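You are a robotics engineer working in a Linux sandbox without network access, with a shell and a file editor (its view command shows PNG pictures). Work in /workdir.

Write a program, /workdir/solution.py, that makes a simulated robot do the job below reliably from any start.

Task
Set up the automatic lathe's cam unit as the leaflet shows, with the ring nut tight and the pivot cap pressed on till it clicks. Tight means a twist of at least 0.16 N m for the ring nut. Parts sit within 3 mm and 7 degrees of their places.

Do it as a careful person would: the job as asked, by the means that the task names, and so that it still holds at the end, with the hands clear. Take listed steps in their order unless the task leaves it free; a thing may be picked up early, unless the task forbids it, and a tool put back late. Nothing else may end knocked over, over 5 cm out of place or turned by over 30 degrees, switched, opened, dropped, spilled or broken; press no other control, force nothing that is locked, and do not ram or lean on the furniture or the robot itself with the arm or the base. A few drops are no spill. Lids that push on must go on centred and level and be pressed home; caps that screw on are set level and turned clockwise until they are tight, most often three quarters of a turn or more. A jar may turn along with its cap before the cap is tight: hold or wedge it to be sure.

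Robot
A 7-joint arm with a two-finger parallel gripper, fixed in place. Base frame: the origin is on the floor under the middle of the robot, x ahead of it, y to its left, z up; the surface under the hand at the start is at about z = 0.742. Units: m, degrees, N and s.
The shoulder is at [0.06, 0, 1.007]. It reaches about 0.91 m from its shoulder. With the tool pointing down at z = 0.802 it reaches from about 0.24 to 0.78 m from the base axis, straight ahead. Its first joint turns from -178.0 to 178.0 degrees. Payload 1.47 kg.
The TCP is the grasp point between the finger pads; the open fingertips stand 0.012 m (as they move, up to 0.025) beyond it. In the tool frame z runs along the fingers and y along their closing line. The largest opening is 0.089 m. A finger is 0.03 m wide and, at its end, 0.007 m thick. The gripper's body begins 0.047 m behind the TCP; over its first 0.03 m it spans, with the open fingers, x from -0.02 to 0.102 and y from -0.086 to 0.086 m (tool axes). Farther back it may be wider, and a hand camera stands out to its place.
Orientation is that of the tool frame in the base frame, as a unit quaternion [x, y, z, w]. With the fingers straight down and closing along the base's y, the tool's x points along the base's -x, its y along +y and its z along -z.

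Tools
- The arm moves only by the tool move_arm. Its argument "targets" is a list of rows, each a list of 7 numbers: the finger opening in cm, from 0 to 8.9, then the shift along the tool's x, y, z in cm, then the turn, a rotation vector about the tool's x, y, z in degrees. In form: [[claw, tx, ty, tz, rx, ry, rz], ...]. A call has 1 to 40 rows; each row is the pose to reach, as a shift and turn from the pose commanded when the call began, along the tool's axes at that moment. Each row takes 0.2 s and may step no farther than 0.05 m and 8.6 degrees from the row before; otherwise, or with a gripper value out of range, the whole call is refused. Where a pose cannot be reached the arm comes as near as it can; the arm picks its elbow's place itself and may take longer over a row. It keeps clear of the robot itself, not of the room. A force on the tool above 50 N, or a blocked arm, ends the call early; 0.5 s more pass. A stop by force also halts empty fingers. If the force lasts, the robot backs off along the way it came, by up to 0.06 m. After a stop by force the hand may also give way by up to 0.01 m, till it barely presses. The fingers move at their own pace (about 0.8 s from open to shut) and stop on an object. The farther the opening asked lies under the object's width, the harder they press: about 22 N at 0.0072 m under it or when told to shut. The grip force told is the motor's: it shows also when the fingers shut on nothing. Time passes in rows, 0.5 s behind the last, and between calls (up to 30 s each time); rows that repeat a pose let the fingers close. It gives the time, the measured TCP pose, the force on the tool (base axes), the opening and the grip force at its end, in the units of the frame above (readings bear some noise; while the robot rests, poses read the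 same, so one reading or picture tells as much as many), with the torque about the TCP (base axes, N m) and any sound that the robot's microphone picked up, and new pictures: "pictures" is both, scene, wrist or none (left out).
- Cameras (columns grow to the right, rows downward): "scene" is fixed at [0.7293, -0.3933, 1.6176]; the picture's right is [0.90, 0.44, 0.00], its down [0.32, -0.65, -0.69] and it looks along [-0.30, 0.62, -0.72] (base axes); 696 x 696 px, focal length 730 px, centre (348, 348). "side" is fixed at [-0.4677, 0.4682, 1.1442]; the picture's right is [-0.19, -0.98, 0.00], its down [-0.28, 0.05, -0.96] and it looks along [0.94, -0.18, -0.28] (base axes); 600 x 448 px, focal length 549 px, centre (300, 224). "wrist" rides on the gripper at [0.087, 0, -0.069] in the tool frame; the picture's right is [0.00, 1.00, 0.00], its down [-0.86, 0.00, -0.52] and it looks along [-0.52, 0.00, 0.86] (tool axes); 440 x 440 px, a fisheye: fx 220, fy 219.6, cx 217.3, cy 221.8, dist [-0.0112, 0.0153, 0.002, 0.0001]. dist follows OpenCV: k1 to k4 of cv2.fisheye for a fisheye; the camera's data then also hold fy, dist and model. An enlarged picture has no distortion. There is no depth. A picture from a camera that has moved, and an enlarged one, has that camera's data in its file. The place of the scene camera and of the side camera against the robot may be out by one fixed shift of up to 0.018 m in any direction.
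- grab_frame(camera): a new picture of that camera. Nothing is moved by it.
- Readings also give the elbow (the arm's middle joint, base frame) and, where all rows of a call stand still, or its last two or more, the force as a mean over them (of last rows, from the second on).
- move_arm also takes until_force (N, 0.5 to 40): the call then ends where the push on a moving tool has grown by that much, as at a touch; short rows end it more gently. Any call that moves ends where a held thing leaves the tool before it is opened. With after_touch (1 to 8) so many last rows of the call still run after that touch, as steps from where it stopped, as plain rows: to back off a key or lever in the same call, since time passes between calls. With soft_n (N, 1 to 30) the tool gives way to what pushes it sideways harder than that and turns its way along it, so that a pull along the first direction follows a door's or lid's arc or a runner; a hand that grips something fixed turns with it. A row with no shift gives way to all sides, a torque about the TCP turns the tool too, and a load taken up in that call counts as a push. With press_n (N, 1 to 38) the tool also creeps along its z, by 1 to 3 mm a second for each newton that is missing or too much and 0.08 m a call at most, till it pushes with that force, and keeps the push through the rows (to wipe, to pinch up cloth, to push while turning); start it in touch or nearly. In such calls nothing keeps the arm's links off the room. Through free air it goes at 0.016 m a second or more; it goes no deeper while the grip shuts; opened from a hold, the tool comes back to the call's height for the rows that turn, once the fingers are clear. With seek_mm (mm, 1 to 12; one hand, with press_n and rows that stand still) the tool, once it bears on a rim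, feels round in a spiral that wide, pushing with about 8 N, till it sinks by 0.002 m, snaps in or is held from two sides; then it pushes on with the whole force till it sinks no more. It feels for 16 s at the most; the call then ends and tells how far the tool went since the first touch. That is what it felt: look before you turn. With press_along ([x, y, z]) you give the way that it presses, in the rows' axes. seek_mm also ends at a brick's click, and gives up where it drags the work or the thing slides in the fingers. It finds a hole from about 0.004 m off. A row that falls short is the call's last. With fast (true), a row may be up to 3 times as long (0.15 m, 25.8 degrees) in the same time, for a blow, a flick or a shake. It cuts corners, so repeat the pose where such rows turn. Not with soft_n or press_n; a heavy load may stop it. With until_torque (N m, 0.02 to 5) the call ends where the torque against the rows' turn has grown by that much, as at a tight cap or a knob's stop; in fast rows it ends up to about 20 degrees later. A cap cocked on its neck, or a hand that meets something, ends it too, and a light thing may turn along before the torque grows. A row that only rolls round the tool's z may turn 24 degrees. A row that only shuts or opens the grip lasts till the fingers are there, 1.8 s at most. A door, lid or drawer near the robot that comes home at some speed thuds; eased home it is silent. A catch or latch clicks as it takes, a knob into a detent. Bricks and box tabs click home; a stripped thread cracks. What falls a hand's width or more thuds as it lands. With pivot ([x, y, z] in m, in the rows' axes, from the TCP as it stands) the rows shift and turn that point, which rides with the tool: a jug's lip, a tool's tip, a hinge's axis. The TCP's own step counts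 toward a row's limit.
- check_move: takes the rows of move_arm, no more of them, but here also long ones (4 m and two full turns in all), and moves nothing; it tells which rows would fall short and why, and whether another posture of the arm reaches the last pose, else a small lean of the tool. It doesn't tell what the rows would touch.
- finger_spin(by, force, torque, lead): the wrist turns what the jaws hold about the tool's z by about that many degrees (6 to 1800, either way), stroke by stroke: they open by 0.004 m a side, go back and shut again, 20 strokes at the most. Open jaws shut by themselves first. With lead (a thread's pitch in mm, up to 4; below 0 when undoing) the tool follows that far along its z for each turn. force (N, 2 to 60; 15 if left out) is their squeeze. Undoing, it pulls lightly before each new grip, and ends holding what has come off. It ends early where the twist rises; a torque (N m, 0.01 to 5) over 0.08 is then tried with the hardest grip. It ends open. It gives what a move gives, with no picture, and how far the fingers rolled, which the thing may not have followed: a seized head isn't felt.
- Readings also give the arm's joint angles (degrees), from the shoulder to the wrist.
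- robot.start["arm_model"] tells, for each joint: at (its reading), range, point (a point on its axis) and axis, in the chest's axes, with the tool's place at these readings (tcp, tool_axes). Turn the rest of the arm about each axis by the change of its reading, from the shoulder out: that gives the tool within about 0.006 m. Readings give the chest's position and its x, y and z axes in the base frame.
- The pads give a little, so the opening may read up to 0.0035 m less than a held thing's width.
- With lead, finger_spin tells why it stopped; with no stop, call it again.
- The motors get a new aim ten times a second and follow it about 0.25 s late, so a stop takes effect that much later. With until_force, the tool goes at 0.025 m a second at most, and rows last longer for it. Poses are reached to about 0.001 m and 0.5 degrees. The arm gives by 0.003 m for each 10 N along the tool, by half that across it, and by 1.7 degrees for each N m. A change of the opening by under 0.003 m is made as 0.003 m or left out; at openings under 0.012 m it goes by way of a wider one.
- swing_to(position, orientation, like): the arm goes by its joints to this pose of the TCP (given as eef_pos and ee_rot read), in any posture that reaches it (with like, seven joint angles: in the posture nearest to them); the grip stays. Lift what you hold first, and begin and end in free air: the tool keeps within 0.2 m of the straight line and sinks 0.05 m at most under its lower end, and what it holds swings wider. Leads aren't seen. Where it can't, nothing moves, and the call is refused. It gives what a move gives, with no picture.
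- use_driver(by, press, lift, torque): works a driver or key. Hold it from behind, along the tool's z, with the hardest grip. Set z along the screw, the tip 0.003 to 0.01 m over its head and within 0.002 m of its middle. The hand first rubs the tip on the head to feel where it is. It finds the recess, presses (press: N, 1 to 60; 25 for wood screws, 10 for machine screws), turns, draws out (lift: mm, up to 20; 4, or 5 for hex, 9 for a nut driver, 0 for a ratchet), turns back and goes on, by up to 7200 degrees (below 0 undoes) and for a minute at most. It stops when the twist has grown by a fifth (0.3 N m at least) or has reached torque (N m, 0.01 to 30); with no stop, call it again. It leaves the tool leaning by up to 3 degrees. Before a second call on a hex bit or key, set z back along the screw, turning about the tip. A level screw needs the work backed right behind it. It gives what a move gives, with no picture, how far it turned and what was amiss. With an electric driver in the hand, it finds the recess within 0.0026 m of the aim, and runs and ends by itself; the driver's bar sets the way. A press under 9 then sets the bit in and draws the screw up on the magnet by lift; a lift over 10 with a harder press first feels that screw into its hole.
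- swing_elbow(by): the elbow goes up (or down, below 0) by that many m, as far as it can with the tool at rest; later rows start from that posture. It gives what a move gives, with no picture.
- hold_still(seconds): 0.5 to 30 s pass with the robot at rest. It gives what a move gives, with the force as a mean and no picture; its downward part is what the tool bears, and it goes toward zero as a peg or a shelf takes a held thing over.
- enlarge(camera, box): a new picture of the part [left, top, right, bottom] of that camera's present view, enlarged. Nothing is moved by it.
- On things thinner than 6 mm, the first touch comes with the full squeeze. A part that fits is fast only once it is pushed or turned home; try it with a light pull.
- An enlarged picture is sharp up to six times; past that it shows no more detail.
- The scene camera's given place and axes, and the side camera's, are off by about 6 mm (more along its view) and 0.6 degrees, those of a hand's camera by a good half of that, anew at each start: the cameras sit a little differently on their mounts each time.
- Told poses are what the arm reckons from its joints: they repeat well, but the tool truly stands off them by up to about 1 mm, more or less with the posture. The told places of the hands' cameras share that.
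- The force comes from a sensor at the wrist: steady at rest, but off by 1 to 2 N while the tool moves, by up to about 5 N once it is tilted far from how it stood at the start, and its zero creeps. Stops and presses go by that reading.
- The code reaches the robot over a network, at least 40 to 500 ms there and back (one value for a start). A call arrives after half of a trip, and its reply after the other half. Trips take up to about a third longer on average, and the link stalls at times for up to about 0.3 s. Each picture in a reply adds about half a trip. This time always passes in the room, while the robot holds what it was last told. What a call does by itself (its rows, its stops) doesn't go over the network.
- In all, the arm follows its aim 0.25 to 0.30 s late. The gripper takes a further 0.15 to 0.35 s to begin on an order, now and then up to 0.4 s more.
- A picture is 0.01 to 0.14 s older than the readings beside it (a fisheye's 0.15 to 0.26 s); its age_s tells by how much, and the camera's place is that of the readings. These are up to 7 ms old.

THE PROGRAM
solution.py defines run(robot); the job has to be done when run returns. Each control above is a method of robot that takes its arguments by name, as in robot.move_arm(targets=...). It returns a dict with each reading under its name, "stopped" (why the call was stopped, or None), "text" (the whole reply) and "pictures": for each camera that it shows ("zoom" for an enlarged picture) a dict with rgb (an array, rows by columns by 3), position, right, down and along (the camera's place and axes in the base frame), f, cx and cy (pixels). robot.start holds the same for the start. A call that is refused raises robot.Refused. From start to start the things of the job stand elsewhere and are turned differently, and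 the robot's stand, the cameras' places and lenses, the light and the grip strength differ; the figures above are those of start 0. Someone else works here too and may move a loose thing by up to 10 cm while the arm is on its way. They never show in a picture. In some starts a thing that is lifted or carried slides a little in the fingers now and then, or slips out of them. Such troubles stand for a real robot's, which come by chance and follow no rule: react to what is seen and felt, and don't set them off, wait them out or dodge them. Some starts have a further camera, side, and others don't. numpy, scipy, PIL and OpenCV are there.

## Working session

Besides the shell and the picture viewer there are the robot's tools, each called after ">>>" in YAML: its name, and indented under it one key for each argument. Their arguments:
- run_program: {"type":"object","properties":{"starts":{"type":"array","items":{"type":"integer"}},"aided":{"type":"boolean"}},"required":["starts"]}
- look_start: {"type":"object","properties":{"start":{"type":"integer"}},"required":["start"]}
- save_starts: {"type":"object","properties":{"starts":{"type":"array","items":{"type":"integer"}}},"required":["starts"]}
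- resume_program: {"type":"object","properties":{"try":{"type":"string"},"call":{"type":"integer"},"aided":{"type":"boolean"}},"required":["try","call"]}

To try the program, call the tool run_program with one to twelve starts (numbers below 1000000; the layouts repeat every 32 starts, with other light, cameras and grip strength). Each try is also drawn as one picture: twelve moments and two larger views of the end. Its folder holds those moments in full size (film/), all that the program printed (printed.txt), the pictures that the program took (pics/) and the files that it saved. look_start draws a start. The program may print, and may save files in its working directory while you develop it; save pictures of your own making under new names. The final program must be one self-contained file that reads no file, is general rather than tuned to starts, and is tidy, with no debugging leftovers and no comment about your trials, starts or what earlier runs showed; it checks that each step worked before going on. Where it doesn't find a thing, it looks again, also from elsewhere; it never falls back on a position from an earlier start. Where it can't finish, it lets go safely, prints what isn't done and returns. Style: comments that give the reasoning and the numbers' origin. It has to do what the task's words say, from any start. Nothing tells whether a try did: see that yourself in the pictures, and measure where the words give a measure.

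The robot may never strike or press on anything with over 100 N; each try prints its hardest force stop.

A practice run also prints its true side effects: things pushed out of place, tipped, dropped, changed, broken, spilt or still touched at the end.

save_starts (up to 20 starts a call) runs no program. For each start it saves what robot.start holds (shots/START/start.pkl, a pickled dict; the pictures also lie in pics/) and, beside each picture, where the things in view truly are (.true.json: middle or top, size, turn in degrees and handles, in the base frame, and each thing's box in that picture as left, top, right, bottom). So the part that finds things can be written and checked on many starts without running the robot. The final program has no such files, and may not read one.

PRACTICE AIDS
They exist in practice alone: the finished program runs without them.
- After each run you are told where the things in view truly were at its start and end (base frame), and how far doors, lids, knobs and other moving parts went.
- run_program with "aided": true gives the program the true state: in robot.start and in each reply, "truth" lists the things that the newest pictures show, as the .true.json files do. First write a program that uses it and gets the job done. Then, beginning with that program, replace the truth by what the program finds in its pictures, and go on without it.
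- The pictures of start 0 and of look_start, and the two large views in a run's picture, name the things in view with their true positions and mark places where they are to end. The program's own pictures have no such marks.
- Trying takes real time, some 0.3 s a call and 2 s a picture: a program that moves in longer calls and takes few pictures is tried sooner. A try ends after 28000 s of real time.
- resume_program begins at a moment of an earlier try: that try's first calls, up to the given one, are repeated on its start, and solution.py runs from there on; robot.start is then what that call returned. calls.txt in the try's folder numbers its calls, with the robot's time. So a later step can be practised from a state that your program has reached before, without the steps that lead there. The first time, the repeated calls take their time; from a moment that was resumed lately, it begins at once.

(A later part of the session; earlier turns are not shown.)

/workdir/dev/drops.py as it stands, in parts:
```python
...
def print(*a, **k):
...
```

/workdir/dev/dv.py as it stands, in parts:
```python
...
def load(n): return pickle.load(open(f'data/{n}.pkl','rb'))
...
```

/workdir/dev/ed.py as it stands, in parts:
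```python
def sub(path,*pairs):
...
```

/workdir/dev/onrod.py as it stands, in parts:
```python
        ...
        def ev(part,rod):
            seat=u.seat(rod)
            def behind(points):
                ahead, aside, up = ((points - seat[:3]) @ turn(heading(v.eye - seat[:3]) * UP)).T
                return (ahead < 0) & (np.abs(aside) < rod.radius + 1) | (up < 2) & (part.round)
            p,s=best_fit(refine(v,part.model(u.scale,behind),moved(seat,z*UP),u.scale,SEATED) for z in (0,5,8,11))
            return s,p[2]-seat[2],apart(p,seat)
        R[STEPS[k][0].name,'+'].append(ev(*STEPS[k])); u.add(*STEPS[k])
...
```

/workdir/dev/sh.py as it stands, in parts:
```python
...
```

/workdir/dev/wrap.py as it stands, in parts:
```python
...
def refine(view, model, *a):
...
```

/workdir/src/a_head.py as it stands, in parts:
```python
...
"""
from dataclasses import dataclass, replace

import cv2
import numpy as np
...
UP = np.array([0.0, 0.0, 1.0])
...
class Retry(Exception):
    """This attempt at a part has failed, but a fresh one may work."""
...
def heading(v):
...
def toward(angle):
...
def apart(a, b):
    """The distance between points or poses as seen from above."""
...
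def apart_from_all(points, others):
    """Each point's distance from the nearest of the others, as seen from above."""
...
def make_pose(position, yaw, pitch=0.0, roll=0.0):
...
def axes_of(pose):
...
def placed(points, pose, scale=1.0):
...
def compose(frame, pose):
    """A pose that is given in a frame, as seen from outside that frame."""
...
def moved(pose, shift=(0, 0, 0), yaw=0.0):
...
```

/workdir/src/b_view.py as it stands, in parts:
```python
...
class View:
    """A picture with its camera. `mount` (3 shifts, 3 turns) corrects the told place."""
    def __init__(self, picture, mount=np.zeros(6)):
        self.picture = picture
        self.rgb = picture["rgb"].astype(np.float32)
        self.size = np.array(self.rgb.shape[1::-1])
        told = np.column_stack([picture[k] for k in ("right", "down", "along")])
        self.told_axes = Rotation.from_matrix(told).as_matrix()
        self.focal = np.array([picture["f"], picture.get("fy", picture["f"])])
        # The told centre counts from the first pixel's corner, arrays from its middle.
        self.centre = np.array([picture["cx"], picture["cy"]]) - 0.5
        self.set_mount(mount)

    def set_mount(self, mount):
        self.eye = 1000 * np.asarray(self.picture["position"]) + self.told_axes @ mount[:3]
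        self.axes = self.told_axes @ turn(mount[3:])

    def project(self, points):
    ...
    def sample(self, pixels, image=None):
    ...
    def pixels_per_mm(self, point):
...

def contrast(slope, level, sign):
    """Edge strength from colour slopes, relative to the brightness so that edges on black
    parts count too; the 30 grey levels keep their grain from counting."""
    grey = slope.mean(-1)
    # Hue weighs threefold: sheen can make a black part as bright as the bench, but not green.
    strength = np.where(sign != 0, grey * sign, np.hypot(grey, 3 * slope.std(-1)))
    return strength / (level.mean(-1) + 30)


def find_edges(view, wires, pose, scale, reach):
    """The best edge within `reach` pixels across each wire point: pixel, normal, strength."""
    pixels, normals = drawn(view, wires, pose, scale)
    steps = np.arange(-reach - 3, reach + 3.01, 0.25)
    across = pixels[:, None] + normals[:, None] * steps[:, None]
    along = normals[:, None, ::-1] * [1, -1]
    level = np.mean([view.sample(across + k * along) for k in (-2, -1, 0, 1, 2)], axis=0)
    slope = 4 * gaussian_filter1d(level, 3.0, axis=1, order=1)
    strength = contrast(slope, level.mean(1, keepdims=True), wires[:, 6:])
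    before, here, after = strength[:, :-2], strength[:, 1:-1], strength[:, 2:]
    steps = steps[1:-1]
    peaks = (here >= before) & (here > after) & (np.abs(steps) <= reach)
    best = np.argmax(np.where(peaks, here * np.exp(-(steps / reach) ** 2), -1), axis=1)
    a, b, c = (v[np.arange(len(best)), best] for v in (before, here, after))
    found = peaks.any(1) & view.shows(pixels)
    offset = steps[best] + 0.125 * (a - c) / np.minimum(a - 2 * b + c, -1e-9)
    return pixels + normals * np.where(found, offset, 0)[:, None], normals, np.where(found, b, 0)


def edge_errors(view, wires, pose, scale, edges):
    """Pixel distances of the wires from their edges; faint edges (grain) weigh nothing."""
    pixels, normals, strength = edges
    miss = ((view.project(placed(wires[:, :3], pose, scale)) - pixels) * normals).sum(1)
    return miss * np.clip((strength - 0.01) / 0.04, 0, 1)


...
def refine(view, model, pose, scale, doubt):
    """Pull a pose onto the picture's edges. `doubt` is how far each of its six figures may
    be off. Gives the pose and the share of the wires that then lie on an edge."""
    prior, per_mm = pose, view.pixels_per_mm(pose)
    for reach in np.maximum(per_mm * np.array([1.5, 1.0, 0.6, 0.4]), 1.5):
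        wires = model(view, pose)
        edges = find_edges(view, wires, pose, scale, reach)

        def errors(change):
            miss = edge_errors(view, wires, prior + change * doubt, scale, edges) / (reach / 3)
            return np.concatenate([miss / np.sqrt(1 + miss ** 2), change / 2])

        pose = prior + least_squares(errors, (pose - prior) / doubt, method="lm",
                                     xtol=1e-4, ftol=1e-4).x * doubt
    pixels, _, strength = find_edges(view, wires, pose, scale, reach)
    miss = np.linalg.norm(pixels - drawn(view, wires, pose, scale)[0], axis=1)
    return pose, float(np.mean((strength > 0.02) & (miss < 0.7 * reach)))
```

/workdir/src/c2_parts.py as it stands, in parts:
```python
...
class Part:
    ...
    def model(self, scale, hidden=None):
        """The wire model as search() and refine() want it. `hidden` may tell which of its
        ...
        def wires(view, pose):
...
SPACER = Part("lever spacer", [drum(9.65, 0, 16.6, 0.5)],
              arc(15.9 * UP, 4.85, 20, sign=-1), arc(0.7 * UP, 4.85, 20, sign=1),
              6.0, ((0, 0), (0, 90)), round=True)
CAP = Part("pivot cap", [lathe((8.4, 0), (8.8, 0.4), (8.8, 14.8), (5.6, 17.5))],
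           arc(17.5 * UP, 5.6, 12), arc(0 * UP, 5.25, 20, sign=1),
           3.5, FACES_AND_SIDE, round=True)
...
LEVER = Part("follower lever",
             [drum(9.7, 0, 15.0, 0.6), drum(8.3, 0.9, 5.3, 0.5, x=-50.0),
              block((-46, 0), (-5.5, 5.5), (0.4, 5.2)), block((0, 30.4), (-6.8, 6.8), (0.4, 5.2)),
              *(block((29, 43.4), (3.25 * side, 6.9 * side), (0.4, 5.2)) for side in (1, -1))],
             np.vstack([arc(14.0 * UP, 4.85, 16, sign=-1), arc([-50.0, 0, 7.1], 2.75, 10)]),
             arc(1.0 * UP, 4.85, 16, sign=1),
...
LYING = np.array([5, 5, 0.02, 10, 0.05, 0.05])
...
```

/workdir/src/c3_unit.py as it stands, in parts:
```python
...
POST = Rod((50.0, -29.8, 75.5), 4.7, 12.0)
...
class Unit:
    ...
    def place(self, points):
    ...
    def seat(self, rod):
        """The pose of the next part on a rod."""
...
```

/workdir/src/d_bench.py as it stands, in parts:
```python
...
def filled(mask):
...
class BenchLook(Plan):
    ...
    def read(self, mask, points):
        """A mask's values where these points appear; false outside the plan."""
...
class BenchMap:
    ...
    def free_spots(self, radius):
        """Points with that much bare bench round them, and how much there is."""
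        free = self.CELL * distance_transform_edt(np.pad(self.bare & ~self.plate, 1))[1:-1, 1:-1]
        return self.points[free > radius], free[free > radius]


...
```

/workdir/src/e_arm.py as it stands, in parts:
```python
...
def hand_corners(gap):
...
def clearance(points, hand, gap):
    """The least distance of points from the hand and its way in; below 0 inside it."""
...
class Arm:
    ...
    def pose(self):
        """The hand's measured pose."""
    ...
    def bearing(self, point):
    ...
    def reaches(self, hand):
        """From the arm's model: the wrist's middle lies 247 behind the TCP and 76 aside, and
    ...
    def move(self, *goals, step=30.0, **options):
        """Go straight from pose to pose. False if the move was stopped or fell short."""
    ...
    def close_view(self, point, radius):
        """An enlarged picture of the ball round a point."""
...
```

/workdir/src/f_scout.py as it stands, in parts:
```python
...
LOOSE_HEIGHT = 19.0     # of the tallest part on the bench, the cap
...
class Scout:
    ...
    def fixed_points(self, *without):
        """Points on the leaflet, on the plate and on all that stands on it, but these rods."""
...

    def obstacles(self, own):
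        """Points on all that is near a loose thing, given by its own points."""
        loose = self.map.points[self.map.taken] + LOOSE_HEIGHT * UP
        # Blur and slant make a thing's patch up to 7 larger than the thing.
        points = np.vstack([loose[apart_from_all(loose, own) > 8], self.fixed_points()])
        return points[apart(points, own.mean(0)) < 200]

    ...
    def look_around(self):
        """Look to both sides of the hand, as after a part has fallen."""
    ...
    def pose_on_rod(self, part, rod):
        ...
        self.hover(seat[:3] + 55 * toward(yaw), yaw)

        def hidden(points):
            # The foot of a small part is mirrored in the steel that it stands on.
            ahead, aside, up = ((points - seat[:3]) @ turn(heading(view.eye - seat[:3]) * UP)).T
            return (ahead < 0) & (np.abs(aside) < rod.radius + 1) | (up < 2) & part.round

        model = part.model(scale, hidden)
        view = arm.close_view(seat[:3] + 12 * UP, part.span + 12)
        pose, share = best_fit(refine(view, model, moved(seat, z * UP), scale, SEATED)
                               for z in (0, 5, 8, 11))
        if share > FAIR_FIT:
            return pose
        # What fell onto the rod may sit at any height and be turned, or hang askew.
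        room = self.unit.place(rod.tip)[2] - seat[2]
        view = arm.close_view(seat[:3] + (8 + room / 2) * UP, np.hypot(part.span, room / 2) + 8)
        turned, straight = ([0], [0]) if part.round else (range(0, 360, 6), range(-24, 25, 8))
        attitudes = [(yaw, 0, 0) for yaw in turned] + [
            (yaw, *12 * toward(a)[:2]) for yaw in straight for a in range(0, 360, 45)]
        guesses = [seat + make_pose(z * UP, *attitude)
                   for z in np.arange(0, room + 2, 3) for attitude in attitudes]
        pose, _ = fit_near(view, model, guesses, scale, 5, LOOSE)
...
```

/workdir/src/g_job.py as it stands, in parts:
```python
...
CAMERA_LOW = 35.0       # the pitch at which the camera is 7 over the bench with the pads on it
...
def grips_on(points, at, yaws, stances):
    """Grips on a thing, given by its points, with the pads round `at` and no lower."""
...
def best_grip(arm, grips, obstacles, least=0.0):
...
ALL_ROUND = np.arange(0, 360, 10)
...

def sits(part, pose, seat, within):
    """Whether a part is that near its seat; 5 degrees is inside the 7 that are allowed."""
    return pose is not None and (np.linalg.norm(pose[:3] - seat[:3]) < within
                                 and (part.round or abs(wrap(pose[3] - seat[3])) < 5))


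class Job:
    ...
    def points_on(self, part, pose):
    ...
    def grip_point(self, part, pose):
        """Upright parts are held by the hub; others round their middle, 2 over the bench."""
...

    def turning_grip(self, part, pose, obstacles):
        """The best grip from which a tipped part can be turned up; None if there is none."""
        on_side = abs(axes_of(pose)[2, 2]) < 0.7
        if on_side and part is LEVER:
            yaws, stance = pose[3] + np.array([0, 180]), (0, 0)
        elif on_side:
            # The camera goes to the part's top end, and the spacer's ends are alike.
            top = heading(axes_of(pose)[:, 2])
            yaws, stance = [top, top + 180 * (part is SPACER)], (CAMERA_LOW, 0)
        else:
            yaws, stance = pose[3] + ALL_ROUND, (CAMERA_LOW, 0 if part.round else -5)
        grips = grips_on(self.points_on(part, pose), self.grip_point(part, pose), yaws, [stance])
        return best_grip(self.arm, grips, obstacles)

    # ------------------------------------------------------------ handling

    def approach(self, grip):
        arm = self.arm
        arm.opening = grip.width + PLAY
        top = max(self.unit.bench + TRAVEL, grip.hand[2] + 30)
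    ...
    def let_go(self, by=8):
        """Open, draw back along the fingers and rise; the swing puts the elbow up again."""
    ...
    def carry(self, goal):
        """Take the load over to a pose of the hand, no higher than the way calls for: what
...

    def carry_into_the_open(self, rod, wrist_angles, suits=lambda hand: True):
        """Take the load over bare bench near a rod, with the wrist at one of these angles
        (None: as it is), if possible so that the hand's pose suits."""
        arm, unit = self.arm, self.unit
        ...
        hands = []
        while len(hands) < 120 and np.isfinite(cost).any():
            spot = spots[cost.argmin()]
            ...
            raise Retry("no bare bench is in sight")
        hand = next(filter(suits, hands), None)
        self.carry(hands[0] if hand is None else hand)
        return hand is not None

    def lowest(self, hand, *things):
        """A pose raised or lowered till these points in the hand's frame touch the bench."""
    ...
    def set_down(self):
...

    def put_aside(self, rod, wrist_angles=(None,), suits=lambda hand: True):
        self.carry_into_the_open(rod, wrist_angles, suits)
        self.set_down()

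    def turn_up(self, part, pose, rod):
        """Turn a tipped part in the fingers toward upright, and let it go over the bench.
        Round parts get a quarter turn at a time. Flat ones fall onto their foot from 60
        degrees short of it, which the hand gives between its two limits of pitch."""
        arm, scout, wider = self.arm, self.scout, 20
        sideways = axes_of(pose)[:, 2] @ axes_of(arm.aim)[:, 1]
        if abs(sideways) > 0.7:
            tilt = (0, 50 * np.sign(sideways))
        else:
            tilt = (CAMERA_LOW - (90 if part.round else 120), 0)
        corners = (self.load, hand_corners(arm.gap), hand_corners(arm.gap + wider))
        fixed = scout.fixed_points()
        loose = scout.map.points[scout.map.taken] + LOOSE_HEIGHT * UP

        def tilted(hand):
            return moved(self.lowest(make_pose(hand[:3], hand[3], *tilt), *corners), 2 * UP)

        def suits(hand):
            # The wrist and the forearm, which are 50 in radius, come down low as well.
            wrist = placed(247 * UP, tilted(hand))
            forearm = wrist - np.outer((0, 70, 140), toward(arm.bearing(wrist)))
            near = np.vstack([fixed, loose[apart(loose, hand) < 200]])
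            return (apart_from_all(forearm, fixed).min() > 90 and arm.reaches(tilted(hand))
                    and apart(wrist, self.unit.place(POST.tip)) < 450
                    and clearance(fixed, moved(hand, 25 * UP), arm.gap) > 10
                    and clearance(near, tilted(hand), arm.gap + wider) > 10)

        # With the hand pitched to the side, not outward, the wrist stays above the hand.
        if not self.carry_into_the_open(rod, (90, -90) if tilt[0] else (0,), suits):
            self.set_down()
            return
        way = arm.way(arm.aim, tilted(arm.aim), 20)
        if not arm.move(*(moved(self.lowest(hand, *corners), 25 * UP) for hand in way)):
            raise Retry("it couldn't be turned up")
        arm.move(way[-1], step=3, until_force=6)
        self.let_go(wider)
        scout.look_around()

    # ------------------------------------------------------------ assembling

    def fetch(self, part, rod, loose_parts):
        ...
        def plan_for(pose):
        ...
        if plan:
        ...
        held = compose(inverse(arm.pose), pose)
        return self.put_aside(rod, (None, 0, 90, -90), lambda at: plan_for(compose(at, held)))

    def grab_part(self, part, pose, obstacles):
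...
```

View /workdir/view/sh.png

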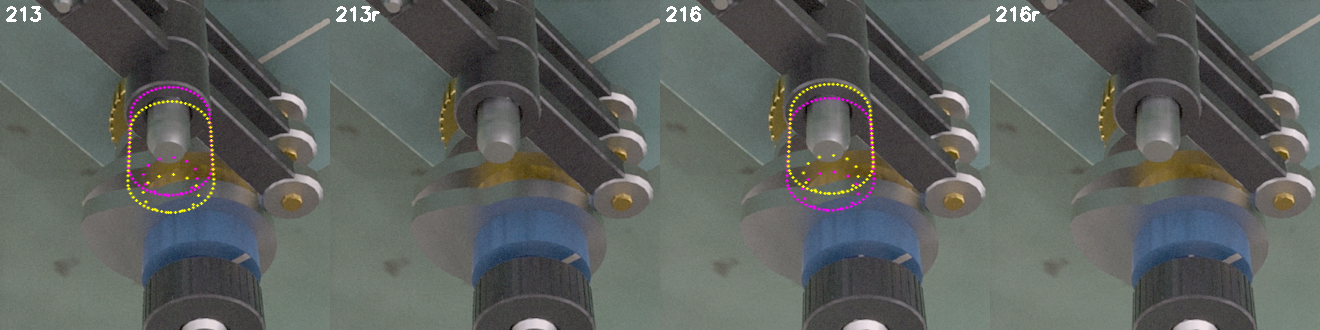

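```bash
cd /workdir && cat > /tmp/g.py <<'EOF'
exec(open('dev/sh.py').read().split("if __name__")[0])
for d in sorted(glob.glob('runs/0[12][0189]_*')):
    if d<'runs/018': continue
    D=pickle.load(open(d+'/out.pkl','rb')); out=[]
    for p in D['pics']:
        f=p.get('fits')
        if f and len(f)>4 and f[-1][1]=='ring nut':
            v=View(p['pic'],D['mount']); pose=f[-1][2][0]
            sl=np.gradient(cv2.GaussianBlur(v.rgb,(0,0),sigmaX=.75,sigmaY=1.4),axis=1); raw=np.hypot(sl.mean(-1),3*sl.std(-1))
            ch=[refine(v,CAP.model(.5),moved(pose,24*toward(a)),.5,LYING)[1] for a in range(0,360,45)]
            out=(np.percentile(raw,[50,80]),v.rgb.mean().round(),np.median(ch).round(2),v.pixels_per_mm(pose).round(1)); break
    print(d,*out)
EOF
python /tmp/g.py
```

```text
runs/018_start0 [0.82 1.34] 103.0 0.11 4.9
runs/018_start2 [0.45 0.76] 95.0 0.09 4.9
runs/019_start1 [0.34 0.51] 75.0 0.06 5.1
runs/019_start12
runs/019_start13 [0.34 0.5 ] 67.0 0.0 5.2
runs/019_start14 [0.38 0.55] 72.0 0.04 4.9
runs/019_start3 [0.94 1.39] 87.0 0.11 5.4
runs/019_start8 [0.47 0.7 ] 71.0 0.01 5.5
runs/020_start0
runs/020_start2 [0.43 0.71] 88.0 0.11 5.0
runs/020_start4 [0.5  0.78] 84.0 0.06 5.0
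runs/020_start5 [0.37 0.55] 72.0 0.02 5.1
runs/021_start0 [0.82 1.34] 100.0 0.12 4.9
runs/021_start10
runs/021_start5 [0.37 0.54] 68.0 0.04 5.0
runs/021_start6 [0.31 0.47] 71.0 0.01 4.9
runs/021_start7
runs/021_start9 [0.81 1.16] 55.0 0.29 4.9
```

```bash
cd /workdir && python - <<'EOF'
import sys; sys.path.insert(0,'dev')
from ed import sub
sub('src/b_view.py','''        self.set_mount(mount)

    def set_mount''','''        self.set_mount(mount)
        # Most of a picture is even, so its median slope is that of its grain.
        slope = np.gradient(cv2.GaussianBlur(self.rgb, (0, 0), sigmaX=0.75, sigmaY=1.4), axis=1)
        self.grain = np.median(steepness(slope, 0))

    def set_mount''',
'''def contrast(slope, level, sign):
    """Edge strength from colour slopes, relative to the brightness so that edges on black
    parts count too; the 30 grey levels keep their grain from counting."""
    grey = slope.mean(-1)
    # Hue weighs threefold: sheen can make a black part as bright as the bench, but not green.
    strength = np.where(sign != 0, grey * sign, np.hypot(grey, 3 * slope.std(-1)))
    return strength / (level.mean(-1) + 30)
''','''def steepness(slope, sign):
    """Hue weighs threefold: sheen can make a black part as bright as the bench, but not green."""
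    grey = slope.mean(-1)
    return np.where(sign != 0, grey * sign, np.hypot(grey, 3 * slope.std(-1)))


def contrast(slope, level, sign, floor=0.0):
    """Edge strength from colour slopes, relative to the brightness so that edges on black
    parts count too; the 30 grey levels keep their grain from counting."""
    return (steepness(slope, sign) - floor) / (level.mean(-1) + 30)
''',
'level.mean(1, keepdims=True), wires[:, 6:])','level.mean(1, keepdims=True), wires[:, 6:], 2 * view.grain)',
'faint edges (grain) weigh nothing','faint edges weigh less',
'np.clip((strength - 0.01) / 0.04, 0, 1)','np.clip(strength / 0.04, 0, 1)','(strength > 0.02)','(strength > 0.012)',
'(here > after) & (np.abs(steps) <= reach)','(here > np.maximum(after, 0)) & (np.abs(steps) <= reach)')
sub('src/f_scout.py','''        view = arm.close_view(seat[:3] + 12 * UP, part.span + 12)
''','''        view = arm.close_view(seat[:3] + 12 * UP, part.span + 12)
        # The cams' rims behind the post can mimic the cap's outline, but not its orange.
        red, _, blue = view.sample(view.project(seat[None, None, :3] + 10 * UP))[0, 0]
        if part is CAP and red < 1.7 * blue:
            return None
''')
sub('src/d_bench.py','''        """Points with that much bare bench round them, and how much there is."""
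        free = self.CELL * distance_transform_edt(np.pad(self.bare & ~self.plate, 1))[1:-1, 1:-1]
        return self.points[free > radius], free[free > radius]
''','''        """Points with that much bare bench round them, and how much there is. They keep 40
        more from the bench's edge, as a part may hop when it is let go."""
        free, inland = (self.CELL * distance_transform_edt(np.pad(mask, 1))[1:-1, 1:-1]
                        for mask in (self.bare & ~self.plate, filled(self.bare)))
        fit = (free > radius) & (inland > radius + 40)
        return self.points[fit], free[fit]
''')
s=open('src/g_job.py').read()
a=s.index('    def turning_grip('); b=s.index('    # ------------------------------------------------------------ handling')
s=s[:a]+'''    def turning_grip(self, part, pose, obstacles):
        """The best grip from which a tipped part can be turned up; None if there is none."""
        at, axis = self.grip_point(part, pose), axes_of(pose)[:, 2]
        yaws, stance = pose[3] + ALL_ROUND, (CAMERA_LOW, 0 if part.round else -5)
        if on_its_side(pose):
            # The camera goes to the part's top end, and the spacer's ends are alike.
            yaws = heading(axis) + np.array([0, 180] if part is SPACER else [0])
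        if on_its_side(pose) and part is LEVER:
            # The pads take the hub where it stands out, and pass the arms by 2.5.
            at, stance = at + (17.5 - 2.3 * self.unit.scale) * axis, (0, 0)
        grips = grips_on(self.points_on(part, pose), at, yaws, [stance])
        return best_grip(self.arm, grips, obstacles)

'''+s[b:]
a=s.index('    def turn_up('); b=s.index('    # ------------------------------------------------------------ assembling')
s=s[:a]+'''    def turn_up(self, part, pose, rod):
        """Turn a tipped part in the fingers toward upright, and let it go over the bench.
        Round parts get a quarter turn at a time. A flat one on its back falls onto its foot
        from 60 degrees short of it, which the hand gives between its two limits of pitch."""
        arm, scout, wider = self.arm, self.scout, 20
        pitch = arm.aim[4] - (90 if part.round else 65 if on_its_side(pose) else 120)
        corners = (self.load, hand_corners(arm.gap), hand_corners(arm.gap + wider))
        fixed, loose = scout.fixed_points(), scout.loose_points()

        def tilted(hand):
            """The pose to let go from, and its lift over the bench."""
            low = self.lowest(make_pose(hand[:3], hand[3], pitch), *corners)
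            near = loose[apart(loose, hand) < 200]
            lift = next((z for z in (2, 8, 14, 20)
                         if clearance(near, moved(low, z * UP), arm.gap + wider) > 6), 26)
            return moved(low, lift * UP), lift

        def score(hand):
            # The wrist and the forearm, which are 50 in radius, come down low as well:
            # they stay over the bench that has been seen, clear of all that is tall.
            low, lift = tilted(hand)
            wrist = placed(247 * UP, low)
            forearm = wrist - np.outer((0, 70, 140), toward(arm.bearing(wrist)))
            return (apart_from_all(forearm, fixed).min() > 90 and arm.reaches(low)
                    and apart(wrist, self.unit.place(POST.tip)) < 450
                    and clearance(fixed, moved(hand, 25 * UP), arm.gap) > 10
                    and clearance(fixed, low, arm.gap + wider) > 10) * 2 / lift

        # With the hand pitched to the side, not outward, the wrist stays above the hand.
        if not self.carry_into_the_open(rod, (90, -90), score):
            self.set_down()
            return
        way = arm.way(arm.aim, tilted(arm.aim)[0], 20)
        if not arm.move(*(moved(self.lowest(hand, *corners), 28 * UP) for hand in way)):
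            raise Retry("it couldn't be turned up")
        arm.move(way[-1], step=3, until_force=6)
        self.let_go(wider)
        scout.look_around()

'''+s[b:]
open('src/g_job.py','w').write(s)
sub('src/g_job.py','''def sits(''','''def on_its_side(pose):
    return abs(axes_of(pose)[2, 2]) < 0.7


def sits(''',
'''    def carry_into_the_open(self, rod, wrist_angles, suits=lambda hand: True):
        """Take the load over bare bench near a rod, with the wrist at one of these angles
        (None: as it is), if possible so that the hand's pose suits."""''',
'''    def carry_into_the_open(self, rod, wrist_angles, score=lambda hand: 1):
        """Take the load over bare bench near a rod, with the wrist at one of these angles
        (None: as it is). `score` rates the hand's pose there from 0 to 1; gives the best."""''',
'len(hands) < 120','len(hands) < 200',
'''        hand = next(filter(suits, hands), None)
        self.carry(hands[0] if hand is None else hand)
        return hand is not None
''','''        scores = []
        while len(scores) < len(hands) and 1 not in scores:
            scores.append(score(hands[len(scores)]))
        self.carry(hands[np.argmax(scores)])
        return max(scores)
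''',
'''wrist_angles=(None,), suits=lambda hand: True):
        self.carry_into_the_open(rod, wrist_angles, suits)''','''wrist_angles=(None,), score=lambda hand: 1):
        self.carry_into_the_open(rod, wrist_angles, score)''',
'''        return self.put_aside(rod, (None, 0, 90, -90), lambda at: plan_for(compose(at, held)))
''','''
        def score(hand):
            # There should be a plan even if it comes to lie a little off the spot.
            offs = [(0 * UP, 0)] + [(5 * toward(120 * k), 5 * k) for k in (-1, 0, 1)]
            plans = (plan_for(moved(compose(hand, held), *off)) for off in offs)
            return len(list(takewhile(bool, plans))) / len(offs)

        return self.put_aside(rod, (None, 0, 90, -90), score)
''')
sub('src/a_head.py','from dataclasses import dataclass, replace\n','from dataclasses import dataclass, replace\nfrom itertools import takewhile\n')
sub('src/f_scout.py','''    def obstacles(self, own):
        """Points on all that is near a loose thing, given by its own points."""
        loose = self.map.points[self.map.taken] + LOOSE_HEIGHT * UP
''','''    def loose_points(self):
        return self.map.points[self.map.taken] + LOOSE_HEIGHT * UP

    def obstacles(self, own):
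        """Points on all that is near a loose thing, given by its own points."""
        loose = self.loose_points()
''')
sub('dev/onrod.py',"            return s,p[2]-seat[2],apart(p,seat)","            if part is CAP: c=v.sample(v.project(seat[None, None, :3] + 10 * UP))[0, 0]; print(round(c[0]/c[2],2),end=' ')\n            return s,p[2]-seat[2],apart(p,seat)")
EOF
python dev/onrod.py '021*' '019*'; dev/sm.sh '021_start9' '^[<>!]|SLIP|TURNED|fit bet' 130 | awk '/SLIP/{p=1} /do_step red/{p=0} p' | grep -vE "attempt|held_now|< pick|look" | head -12
```

```text
1.0 6.33 1.22 1.17 1.15 2.39 1.31 2.78 1.33 4.08 0.9 3.58 1.04 3.07 ('blue cam', '+') 9 share [0.91 0.95 0.97] dz [-0.16  0.05  0.69] dxy 1.08
('blue cam', '-') 9 share [0.18 0.26 0.31] dz [-2.04  0.39  7.03] dxy 0.52
('follower lever', '+') 23 share [0.73 0.87 0.96] dz [-0.97 -0.3   0.1 ] dxy 0.87
('follower lever', '-') 24 share [0.11 0.27 0.37] dz [-0.88  5.69 11.65] dxy 0.6
('lever spacer', '+') 8 share [0.7  0.75 0.84] dz [-0.15  0.33  1.45] dxy 0.66
('lever spacer', '-') 9 share [0.   0.   0.17] dz [-0.    0.    5.49] dxy 0.37
('pivot cap', '+') 7 share [0.23 0.97 1.  ] dz [-0.41  0.55  4.18] dxy 0.69
('pivot cap', '-') 7 share [0.15 0.22 0.28] dz [ 5.39  7.6  10.63] dxy 0.57
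('red cam', '+') 9 share [0.88 0.95 0.99] dz [0.26 0.81 1.  ] dxy 0.68
('red cam', '-') 10 share [0.13 0.16 0.2 ] dz [-0.74  0.24  8.33] dxy 0.46
('ring nut', '+') 9 share [0.84 0.9  0.96] dz [-0.21  0.37  0.6 ] dxy 1.05
('ring nut', '-') 9 share [0.18 0.21 0.26] dz [ 0.56  4.38 10.66] dxy 0.75
('worm wheel', '+') 10 share [0.68 0.74 0.79] dz [0.17 0.48 1.18] dxy 0.54
('yellow cam', '+') 9 share [0.91 0.95 0.99] dz [-0.16  0.19  0.82] dxy 0.75
('yellow cam', '-') 9 share [0.14 0.18 0.25] dz [-0.82  7.68 12.53] dxy 0.46
SLIP* worm wheel from [-111. -14. 63.] to [-48. -7. 23.] tilt 0 #59
< pose_on_rod None
< examine ([424.12 383.15 741.5 126.88 -0. 90.01] 0.56 lever spacer)
< find (?[-47. -8.] None)
> approach G([433.8 388.3 773.9 355. -15. 0.],54.0)
> set_down
< examine ([387.63 465.91 731.86 321.6 0.01 0.1] 0.82 worm wheel)
< find (worm wheel[-134. 9.] [387.63 465.91 731.86 321.6 0.01 0.1])
> approach G([387.6 465.9 766. 411.6 0. 0.],30.5)
 fit between_fingers ([387.7 466. 731.86 320.49 0.01 0.09] 0.05) pic25
 fit between_fingers ([381.07 470.43 731.86 323.24 0.01 0.1] 0.09) pic25
! pick Retry(it is no longer where it was) #103
```

```bash
cd /workdir && ls && wc -l src/*.py dev/*.py && cat src/a_head.py src/b_view.py
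```

```text
data
dev
log.txt
old
pics
runs
shots
solution.py
src
start0
view
   100 src/a_head.py
   154 src/b_view.py
   174 src/c2_parts.py
    97 src/c3_unit.py
   255 src/d_bench.py
   209 src/e_arm.py
   204 src/f_scout.py
   485 src/g_job.py
    28 dev/ba.py
    47 dev/collect.py
    34 dev/dimba.py
    22 dev/dims.py
    27 dev/drops.py
    11 dev/dv.py
     6 dev/ed.py
    13 dev/exp1.py
    32 dev/exp2.py
    19 dev/ih.py
    23 dev/kin.py
    34 dev/lib0.py
    26 dev/mk.py
    12 dev/mont.py
    21 dev/onrod.py
     5 dev/raw.py
    19 dev/replay.py
    15 dev/sh.py
    13 dev/shares.py
    14 dev/shm.py
    23 dev/sl.py
    19 dev/t1.py
    13 dev/t2.py
    17 dev/t3.py
    41 dev/t4.py
    45 dev/tune.py
    52 dev/vis0.py
    89 dev/wrap.py
  2398 total
"""Set up the automatic lathe's cam unit as its leaflet shows.

The leaflet's order: worm wheel, red, yellow and blue cam onto the flatted shaft (white
marks over the plate's white line), ring nut, spacer onto the pivot post, three levers
(roller at the cams, fork round the guide pin), pivot cap.

Everything is found with the hand camera. Colour blobs on the bench tell roughly where
the parts lie; wire models fitted to edges in enlarged pictures tell it to a few tenths
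of a millimetre, on the bench, in the fingers and once more when they are seated.

Lengths are in mm, angles in degrees, forces in N. A pose is x, y, z, turn about the
vertical, and two small tilts (about the base frame's x and y).
"""
from dataclasses import dataclass, replace
from itertools import takewhile

import cv2
import numpy as np
from scipy.ndimage import distance_transform_edt, gaussian_filter1d
from scipy.optimize import least_squares
from scipy.spatial import cKDTree
from scipy.spatial.transform import Rotation

UP = np.array([0.0, 0.0, 1.0])
BENCH_GUESS = 742.0     # the task's figure, good to 10 mm; used only until it is measured


class Failure(Exception):
    """The job can't go on."""


class Retry(Exception):
    """This attempt at a part has failed, but a fresh one may work."""


# ---------------------------------------------------------------- geometry

def wrap(angle):
    return (angle + 180.0) % 360.0 - 180.0


def heading(v):
    return float(np.degrees(np.arctan2(v[1], v[0])))


def toward(angle):
    return np.array([np.cos(np.radians(angle)), np.sin(np.radians(angle)), 0.0])


def apart(a, b):
    """The distance between points or poses as seen from above."""
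    return np.linalg.norm(a[..., :2] - b[..., :2], axis=-1)


def apart_from_all(points, others):
    """Each point's distance from the nearest of the others, as seen from above."""
    return cKDTree(others[:, :2]).query(points[:, :2])[0]


def turn(rotvec):
    return cv2.Rodrigues(np.radians(np.asarray(rotvec, float)))[0]


def rotvec_of(matrix):
    return Rotation.from_matrix(matrix).as_rotvec(degrees=True)


def make_pose(position, yaw, pitch=0.0, roll=0.0):
    return np.array([*position, yaw, pitch, roll], float)


def axes_of(pose):
    return turn([0, 0, pose[3]]) @ turn([0, pose[4], 0]) @ turn([pose[5], 0, 0])


def pose_from(position, axes):
    return make_pose(position, *Rotation.from_matrix(axes).as_euler("ZYX", degrees=True))


def placed(points, pose, scale=1.0):
    return scale * np.asarray(points, float) @ axes_of(pose).T + pose[:3]


def compose(frame, pose):
    """A pose that is given in a frame, as seen from outside that frame."""
    return pose_from(placed(pose[:3], frame), axes_of(frame) @ axes_of(pose))


def inverse(pose):
    return pose_from(-pose[:3] @ axes_of(pose), axes_of(pose).T)


def moved(pose, shift=(0, 0, 0), yaw=0.0):
    return pose + make_pose(shift, yaw)


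def at_height(pose, z):
    return moved(pose, (z - pose[2]) * UP)


# ---------------------------------------------------------------- pictures

class View:
    """A picture with its camera. `mount` (3 shifts, 3 turns) corrects the told place."""

    def __init__(self, picture, mount=np.zeros(6)):
        self.picture = picture
        self.rgb = picture["rgb"].astype(np.float32)
        self.size = np.array(self.rgb.shape[1::-1])
        told = np.column_stack([picture[k] for k in ("right", "down", "along")])
        self.told_axes = Rotation.from_matrix(told).as_matrix()
        self.focal = np.array([picture["f"], picture.get("fy", picture["f"])])
        # The told centre counts from the first pixel's corner, arrays from its middle.
        self.centre = np.array([picture["cx"], picture["cy"]]) - 0.5
        self.set_mount(mount)
        # Most of a picture is even, so its median slope is that of its grain.
        slope = np.gradient(cv2.GaussianBlur(self.rgb, (0, 0), sigmaX=0.75, sigmaY=1.4), axis=1)
        self.grain = np.median(steepness(slope, 0))

    def set_mount(self, mount):
        self.eye = 1000 * np.asarray(self.picture["position"]) + self.told_axes @ mount[:3]
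        self.axes = self.told_axes @ turn(mount[3:])

    def project(self, points):
        p = (points - self.eye) @ self.axes
        if self.picture.get("model") == "fisheye":
            r = np.maximum(np.hypot(p[..., 0], p[..., 1]), 1e-9)
            angle = np.arctan2(r, p[..., 2])
            gain = angle * np.polyval([*self.picture["dist"][::-1], 1], angle ** 2) / r
        else:
            gain = 1 / np.maximum(p[..., 2], 1e-9)
        return p[..., :2] * gain[..., None] * self.focal + self.centre

    def shows(self, pixels, margin=3):
        return np.all((pixels > margin) & (pixels < self.size - 1 - margin), axis=-1)

    def sample(self, pixels, image=None):
        return cv2.remap(self.rgb if image is None else image, pixels.astype(np.float32), None,
                         cv2.INTER_CUBIC, borderMode=cv2.BORDER_REPLICATE)

    def pixels_per_mm(self, point):
        return self.focal[0] / ((point[:3] - self.eye) @ self.axes[:, 2])


# A wire model is an array with a row for each edge point: the point, a second point a
# little farther along the edge, and a sign: +1 or -1 where the left side (seen from
# above) is known to be the brighter or the darker one, 0 for any change of colour.

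def line(a, b, count, sign=0):
    a, b = np.array(a, float), np.array(b, float)
    points = a + np.outer(np.arange(1, count + 1) / (count + 1), b - a)
    ahead = points + 0.1 * (b - a) / np.linalg.norm(b - a)
    return np.column_stack([points, ahead, np.full(count, sign)])


def arc(centre, radius, count, start=0.0, end=360.0, sign=0):
    t = np.radians(start + (end - start) * (np.arange(count) + 0.5) / count)
    points, ahead = (centre + radius * np.column_stack([np.cos(a), np.sin(a), 0 * a])
                     for a in (t, t + 0.01))
    return np.column_stack([points, ahead, np.full(count, sign)])


def white_patch(x0, x1, y0, y1, counts):
    corners = [(x0, y0, 0), (x1, y0, 0), (x1, y1, 0), (x0, y1, 0), (x0, y0, 0)]
    return np.vstack([line(a, b, n, 1) for a, b, n in zip(corners, corners[1:], counts)])


def drawn(view, wires, pose, scale):
    """The pixels of a wire model's points, and the normals there (to the edges' left)."""
    pixels = view.project(placed(wires[:, :3], pose, scale))
    along = view.project(placed(wires[:, 3:6], pose, scale)) - pixels
    along /= np.linalg.norm(along, axis=1, keepdims=True)
    return pixels, np.column_stack([along[:, 1], -along[:, 0]])


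def steepness(slope, sign):
    """Hue weighs threefold: sheen can make a black part as bright as the bench, but not green."""
    grey = slope.mean(-1)
    return np.where(sign != 0, grey * sign, np.hypot(grey, 3 * slope.std(-1)))


def contrast(slope, level, sign, floor=0.0):
    """Edge strength from colour slopes, relative to the brightness so that edges on black
    parts count too; the 30 grey levels keep their grain from counting."""
    return (steepness(slope, sign) - floor) / (level.mean(-1) + 30)


def find_edges(view, wires, pose, scale, reach):
    """The best edge within `reach` pixels across each wire point: pixel, normal, strength."""
    pixels, normals = drawn(view, wires, pose, scale)
    steps = np.arange(-reach - 3, reach + 3.01, 0.25)
    across = pixels[:, None] + normals[:, None] * steps[:, None]
    along = normals[:, None, ::-1] * [1, -1]
    level = np.mean([view.sample(across + k * along) for k in (-2, -1, 0, 1, 2)], axis=0)
    slope = 4 * gaussian_filter1d(level, 3.0, axis=1, order=1)
    strength = contrast(slope, level.mean(1, keepdims=True), wires[:, 6:], 2 * view.grain)
    before, here, after = strength[:, :-2], strength[:, 1:-1], strength[:, 2:]
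    steps = steps[1:-1]
    peaks = (here >= before) & (here > np.maximum(after, 0)) & (np.abs(steps) <= reach)
    best = np.argmax(np.where(peaks, here * np.exp(-(steps / reach) ** 2), -1), axis=1)
    a, b, c = (v[np.arange(len(best)), best] for v in (before, here, after))
    found = peaks.any(1) & view.shows(pixels)
    offset = steps[best] + 0.125 * (a - c) / np.minimum(a - 2 * b + c, -1e-9)
    return pixels + normals * np.where(found, offset, 0)[:, None], normals, np.where(found, b, 0)


def edge_errors(view, wires, pose, scale, edges):
    """Pixel distances of the wires from their edges; faint edges weigh less."""
    pixels, normals, strength = edges
    miss = ((view.project(placed(wires[:, :3], pose, scale)) - pixels) * normals).sum(1)
    return miss * np.clip(strength / 0.04, 0, 1)


def search(view, model, poses, scale, radius, step=0.8):
    """Of these poses, each shifted up to `radius` sideways, the one most on edges."""
    blur = max(0.5 * step * view.pixels_per_mm(poses[0]), 1.0)
    level = cv2.GaussianBlur(view.rgb, (0, 0), blur)
    slope_v, slope_u = (blur * g for g in np.gradient(level, axis=(0, 1)))
    ticks = step * np.arange(-round(radius / step), round(radius / step) + 1)
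    shifts = np.array([(x, y, 0) for x in ticks for y in ticks if np.hypot(x, y) <= radius])
    best_score, best_pose = -np.inf, None
    for pose in poses:
        wires = model(view, pose)
        normals = drawn(view, wires, pose, scale)[1]
        pixels = view.project(placed(wires[:, :3], pose, scale) + shifts[:, None])
        u, v = np.moveaxis(np.clip(np.rint(pixels), 0, view.size - 1).astype(int), -1, 0)
        slope = slope_u[v, u] * normals[:, :1] + slope_v[v, u] * normals[:, 1:]
        # Saturating makes many fair edges beat a few glaring ones.
        votes = np.tanh(contrast(slope, level[v, u], wires[:, 6]) / 0.08)
        scores = (votes * view.shows(pixels)).mean(1)
        if scores.max() > best_score:
            best_score, best_pose = scores.max(), pose + [*shifts[scores.argmax()], 0, 0, 0]
    return best_pose


def refine(view, model, pose, scale, doubt):
    """Pull a pose onto the picture's edges. `doubt` is how far each of its six figures may
    be off. Gives the pose and the share of the wires that then lie on an edge."""
    prior, per_mm = pose, view.pixels_per_mm(pose)
    for reach in np.maximum(per_mm * np.array([1.5, 1.0, 0.6, 0.4]), 1.5):
        wires = model(view, pose)
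        edges = find_edges(view, wires, pose, scale, reach)

        def errors(change):
            miss = edge_errors(view, wires, prior + change * doubt, scale, edges) / (reach / 3)
            return np.concatenate([miss / np.sqrt(1 + miss ** 2), change / 2])

        pose = prior + least_squares(errors, (pose - prior) / doubt, method="lm",
                                     xtol=1e-4, ftol=1e-4).x * doubt
    pixels, _, strength = find_edges(view, wires, pose, scale, reach)
    miss = np.linalg.norm(pixels - drawn(view, wires, pose, scale)[0], axis=1)
    return pose, float(np.mean((strength > 0.012) & (miss < 0.7 * reach)))
```

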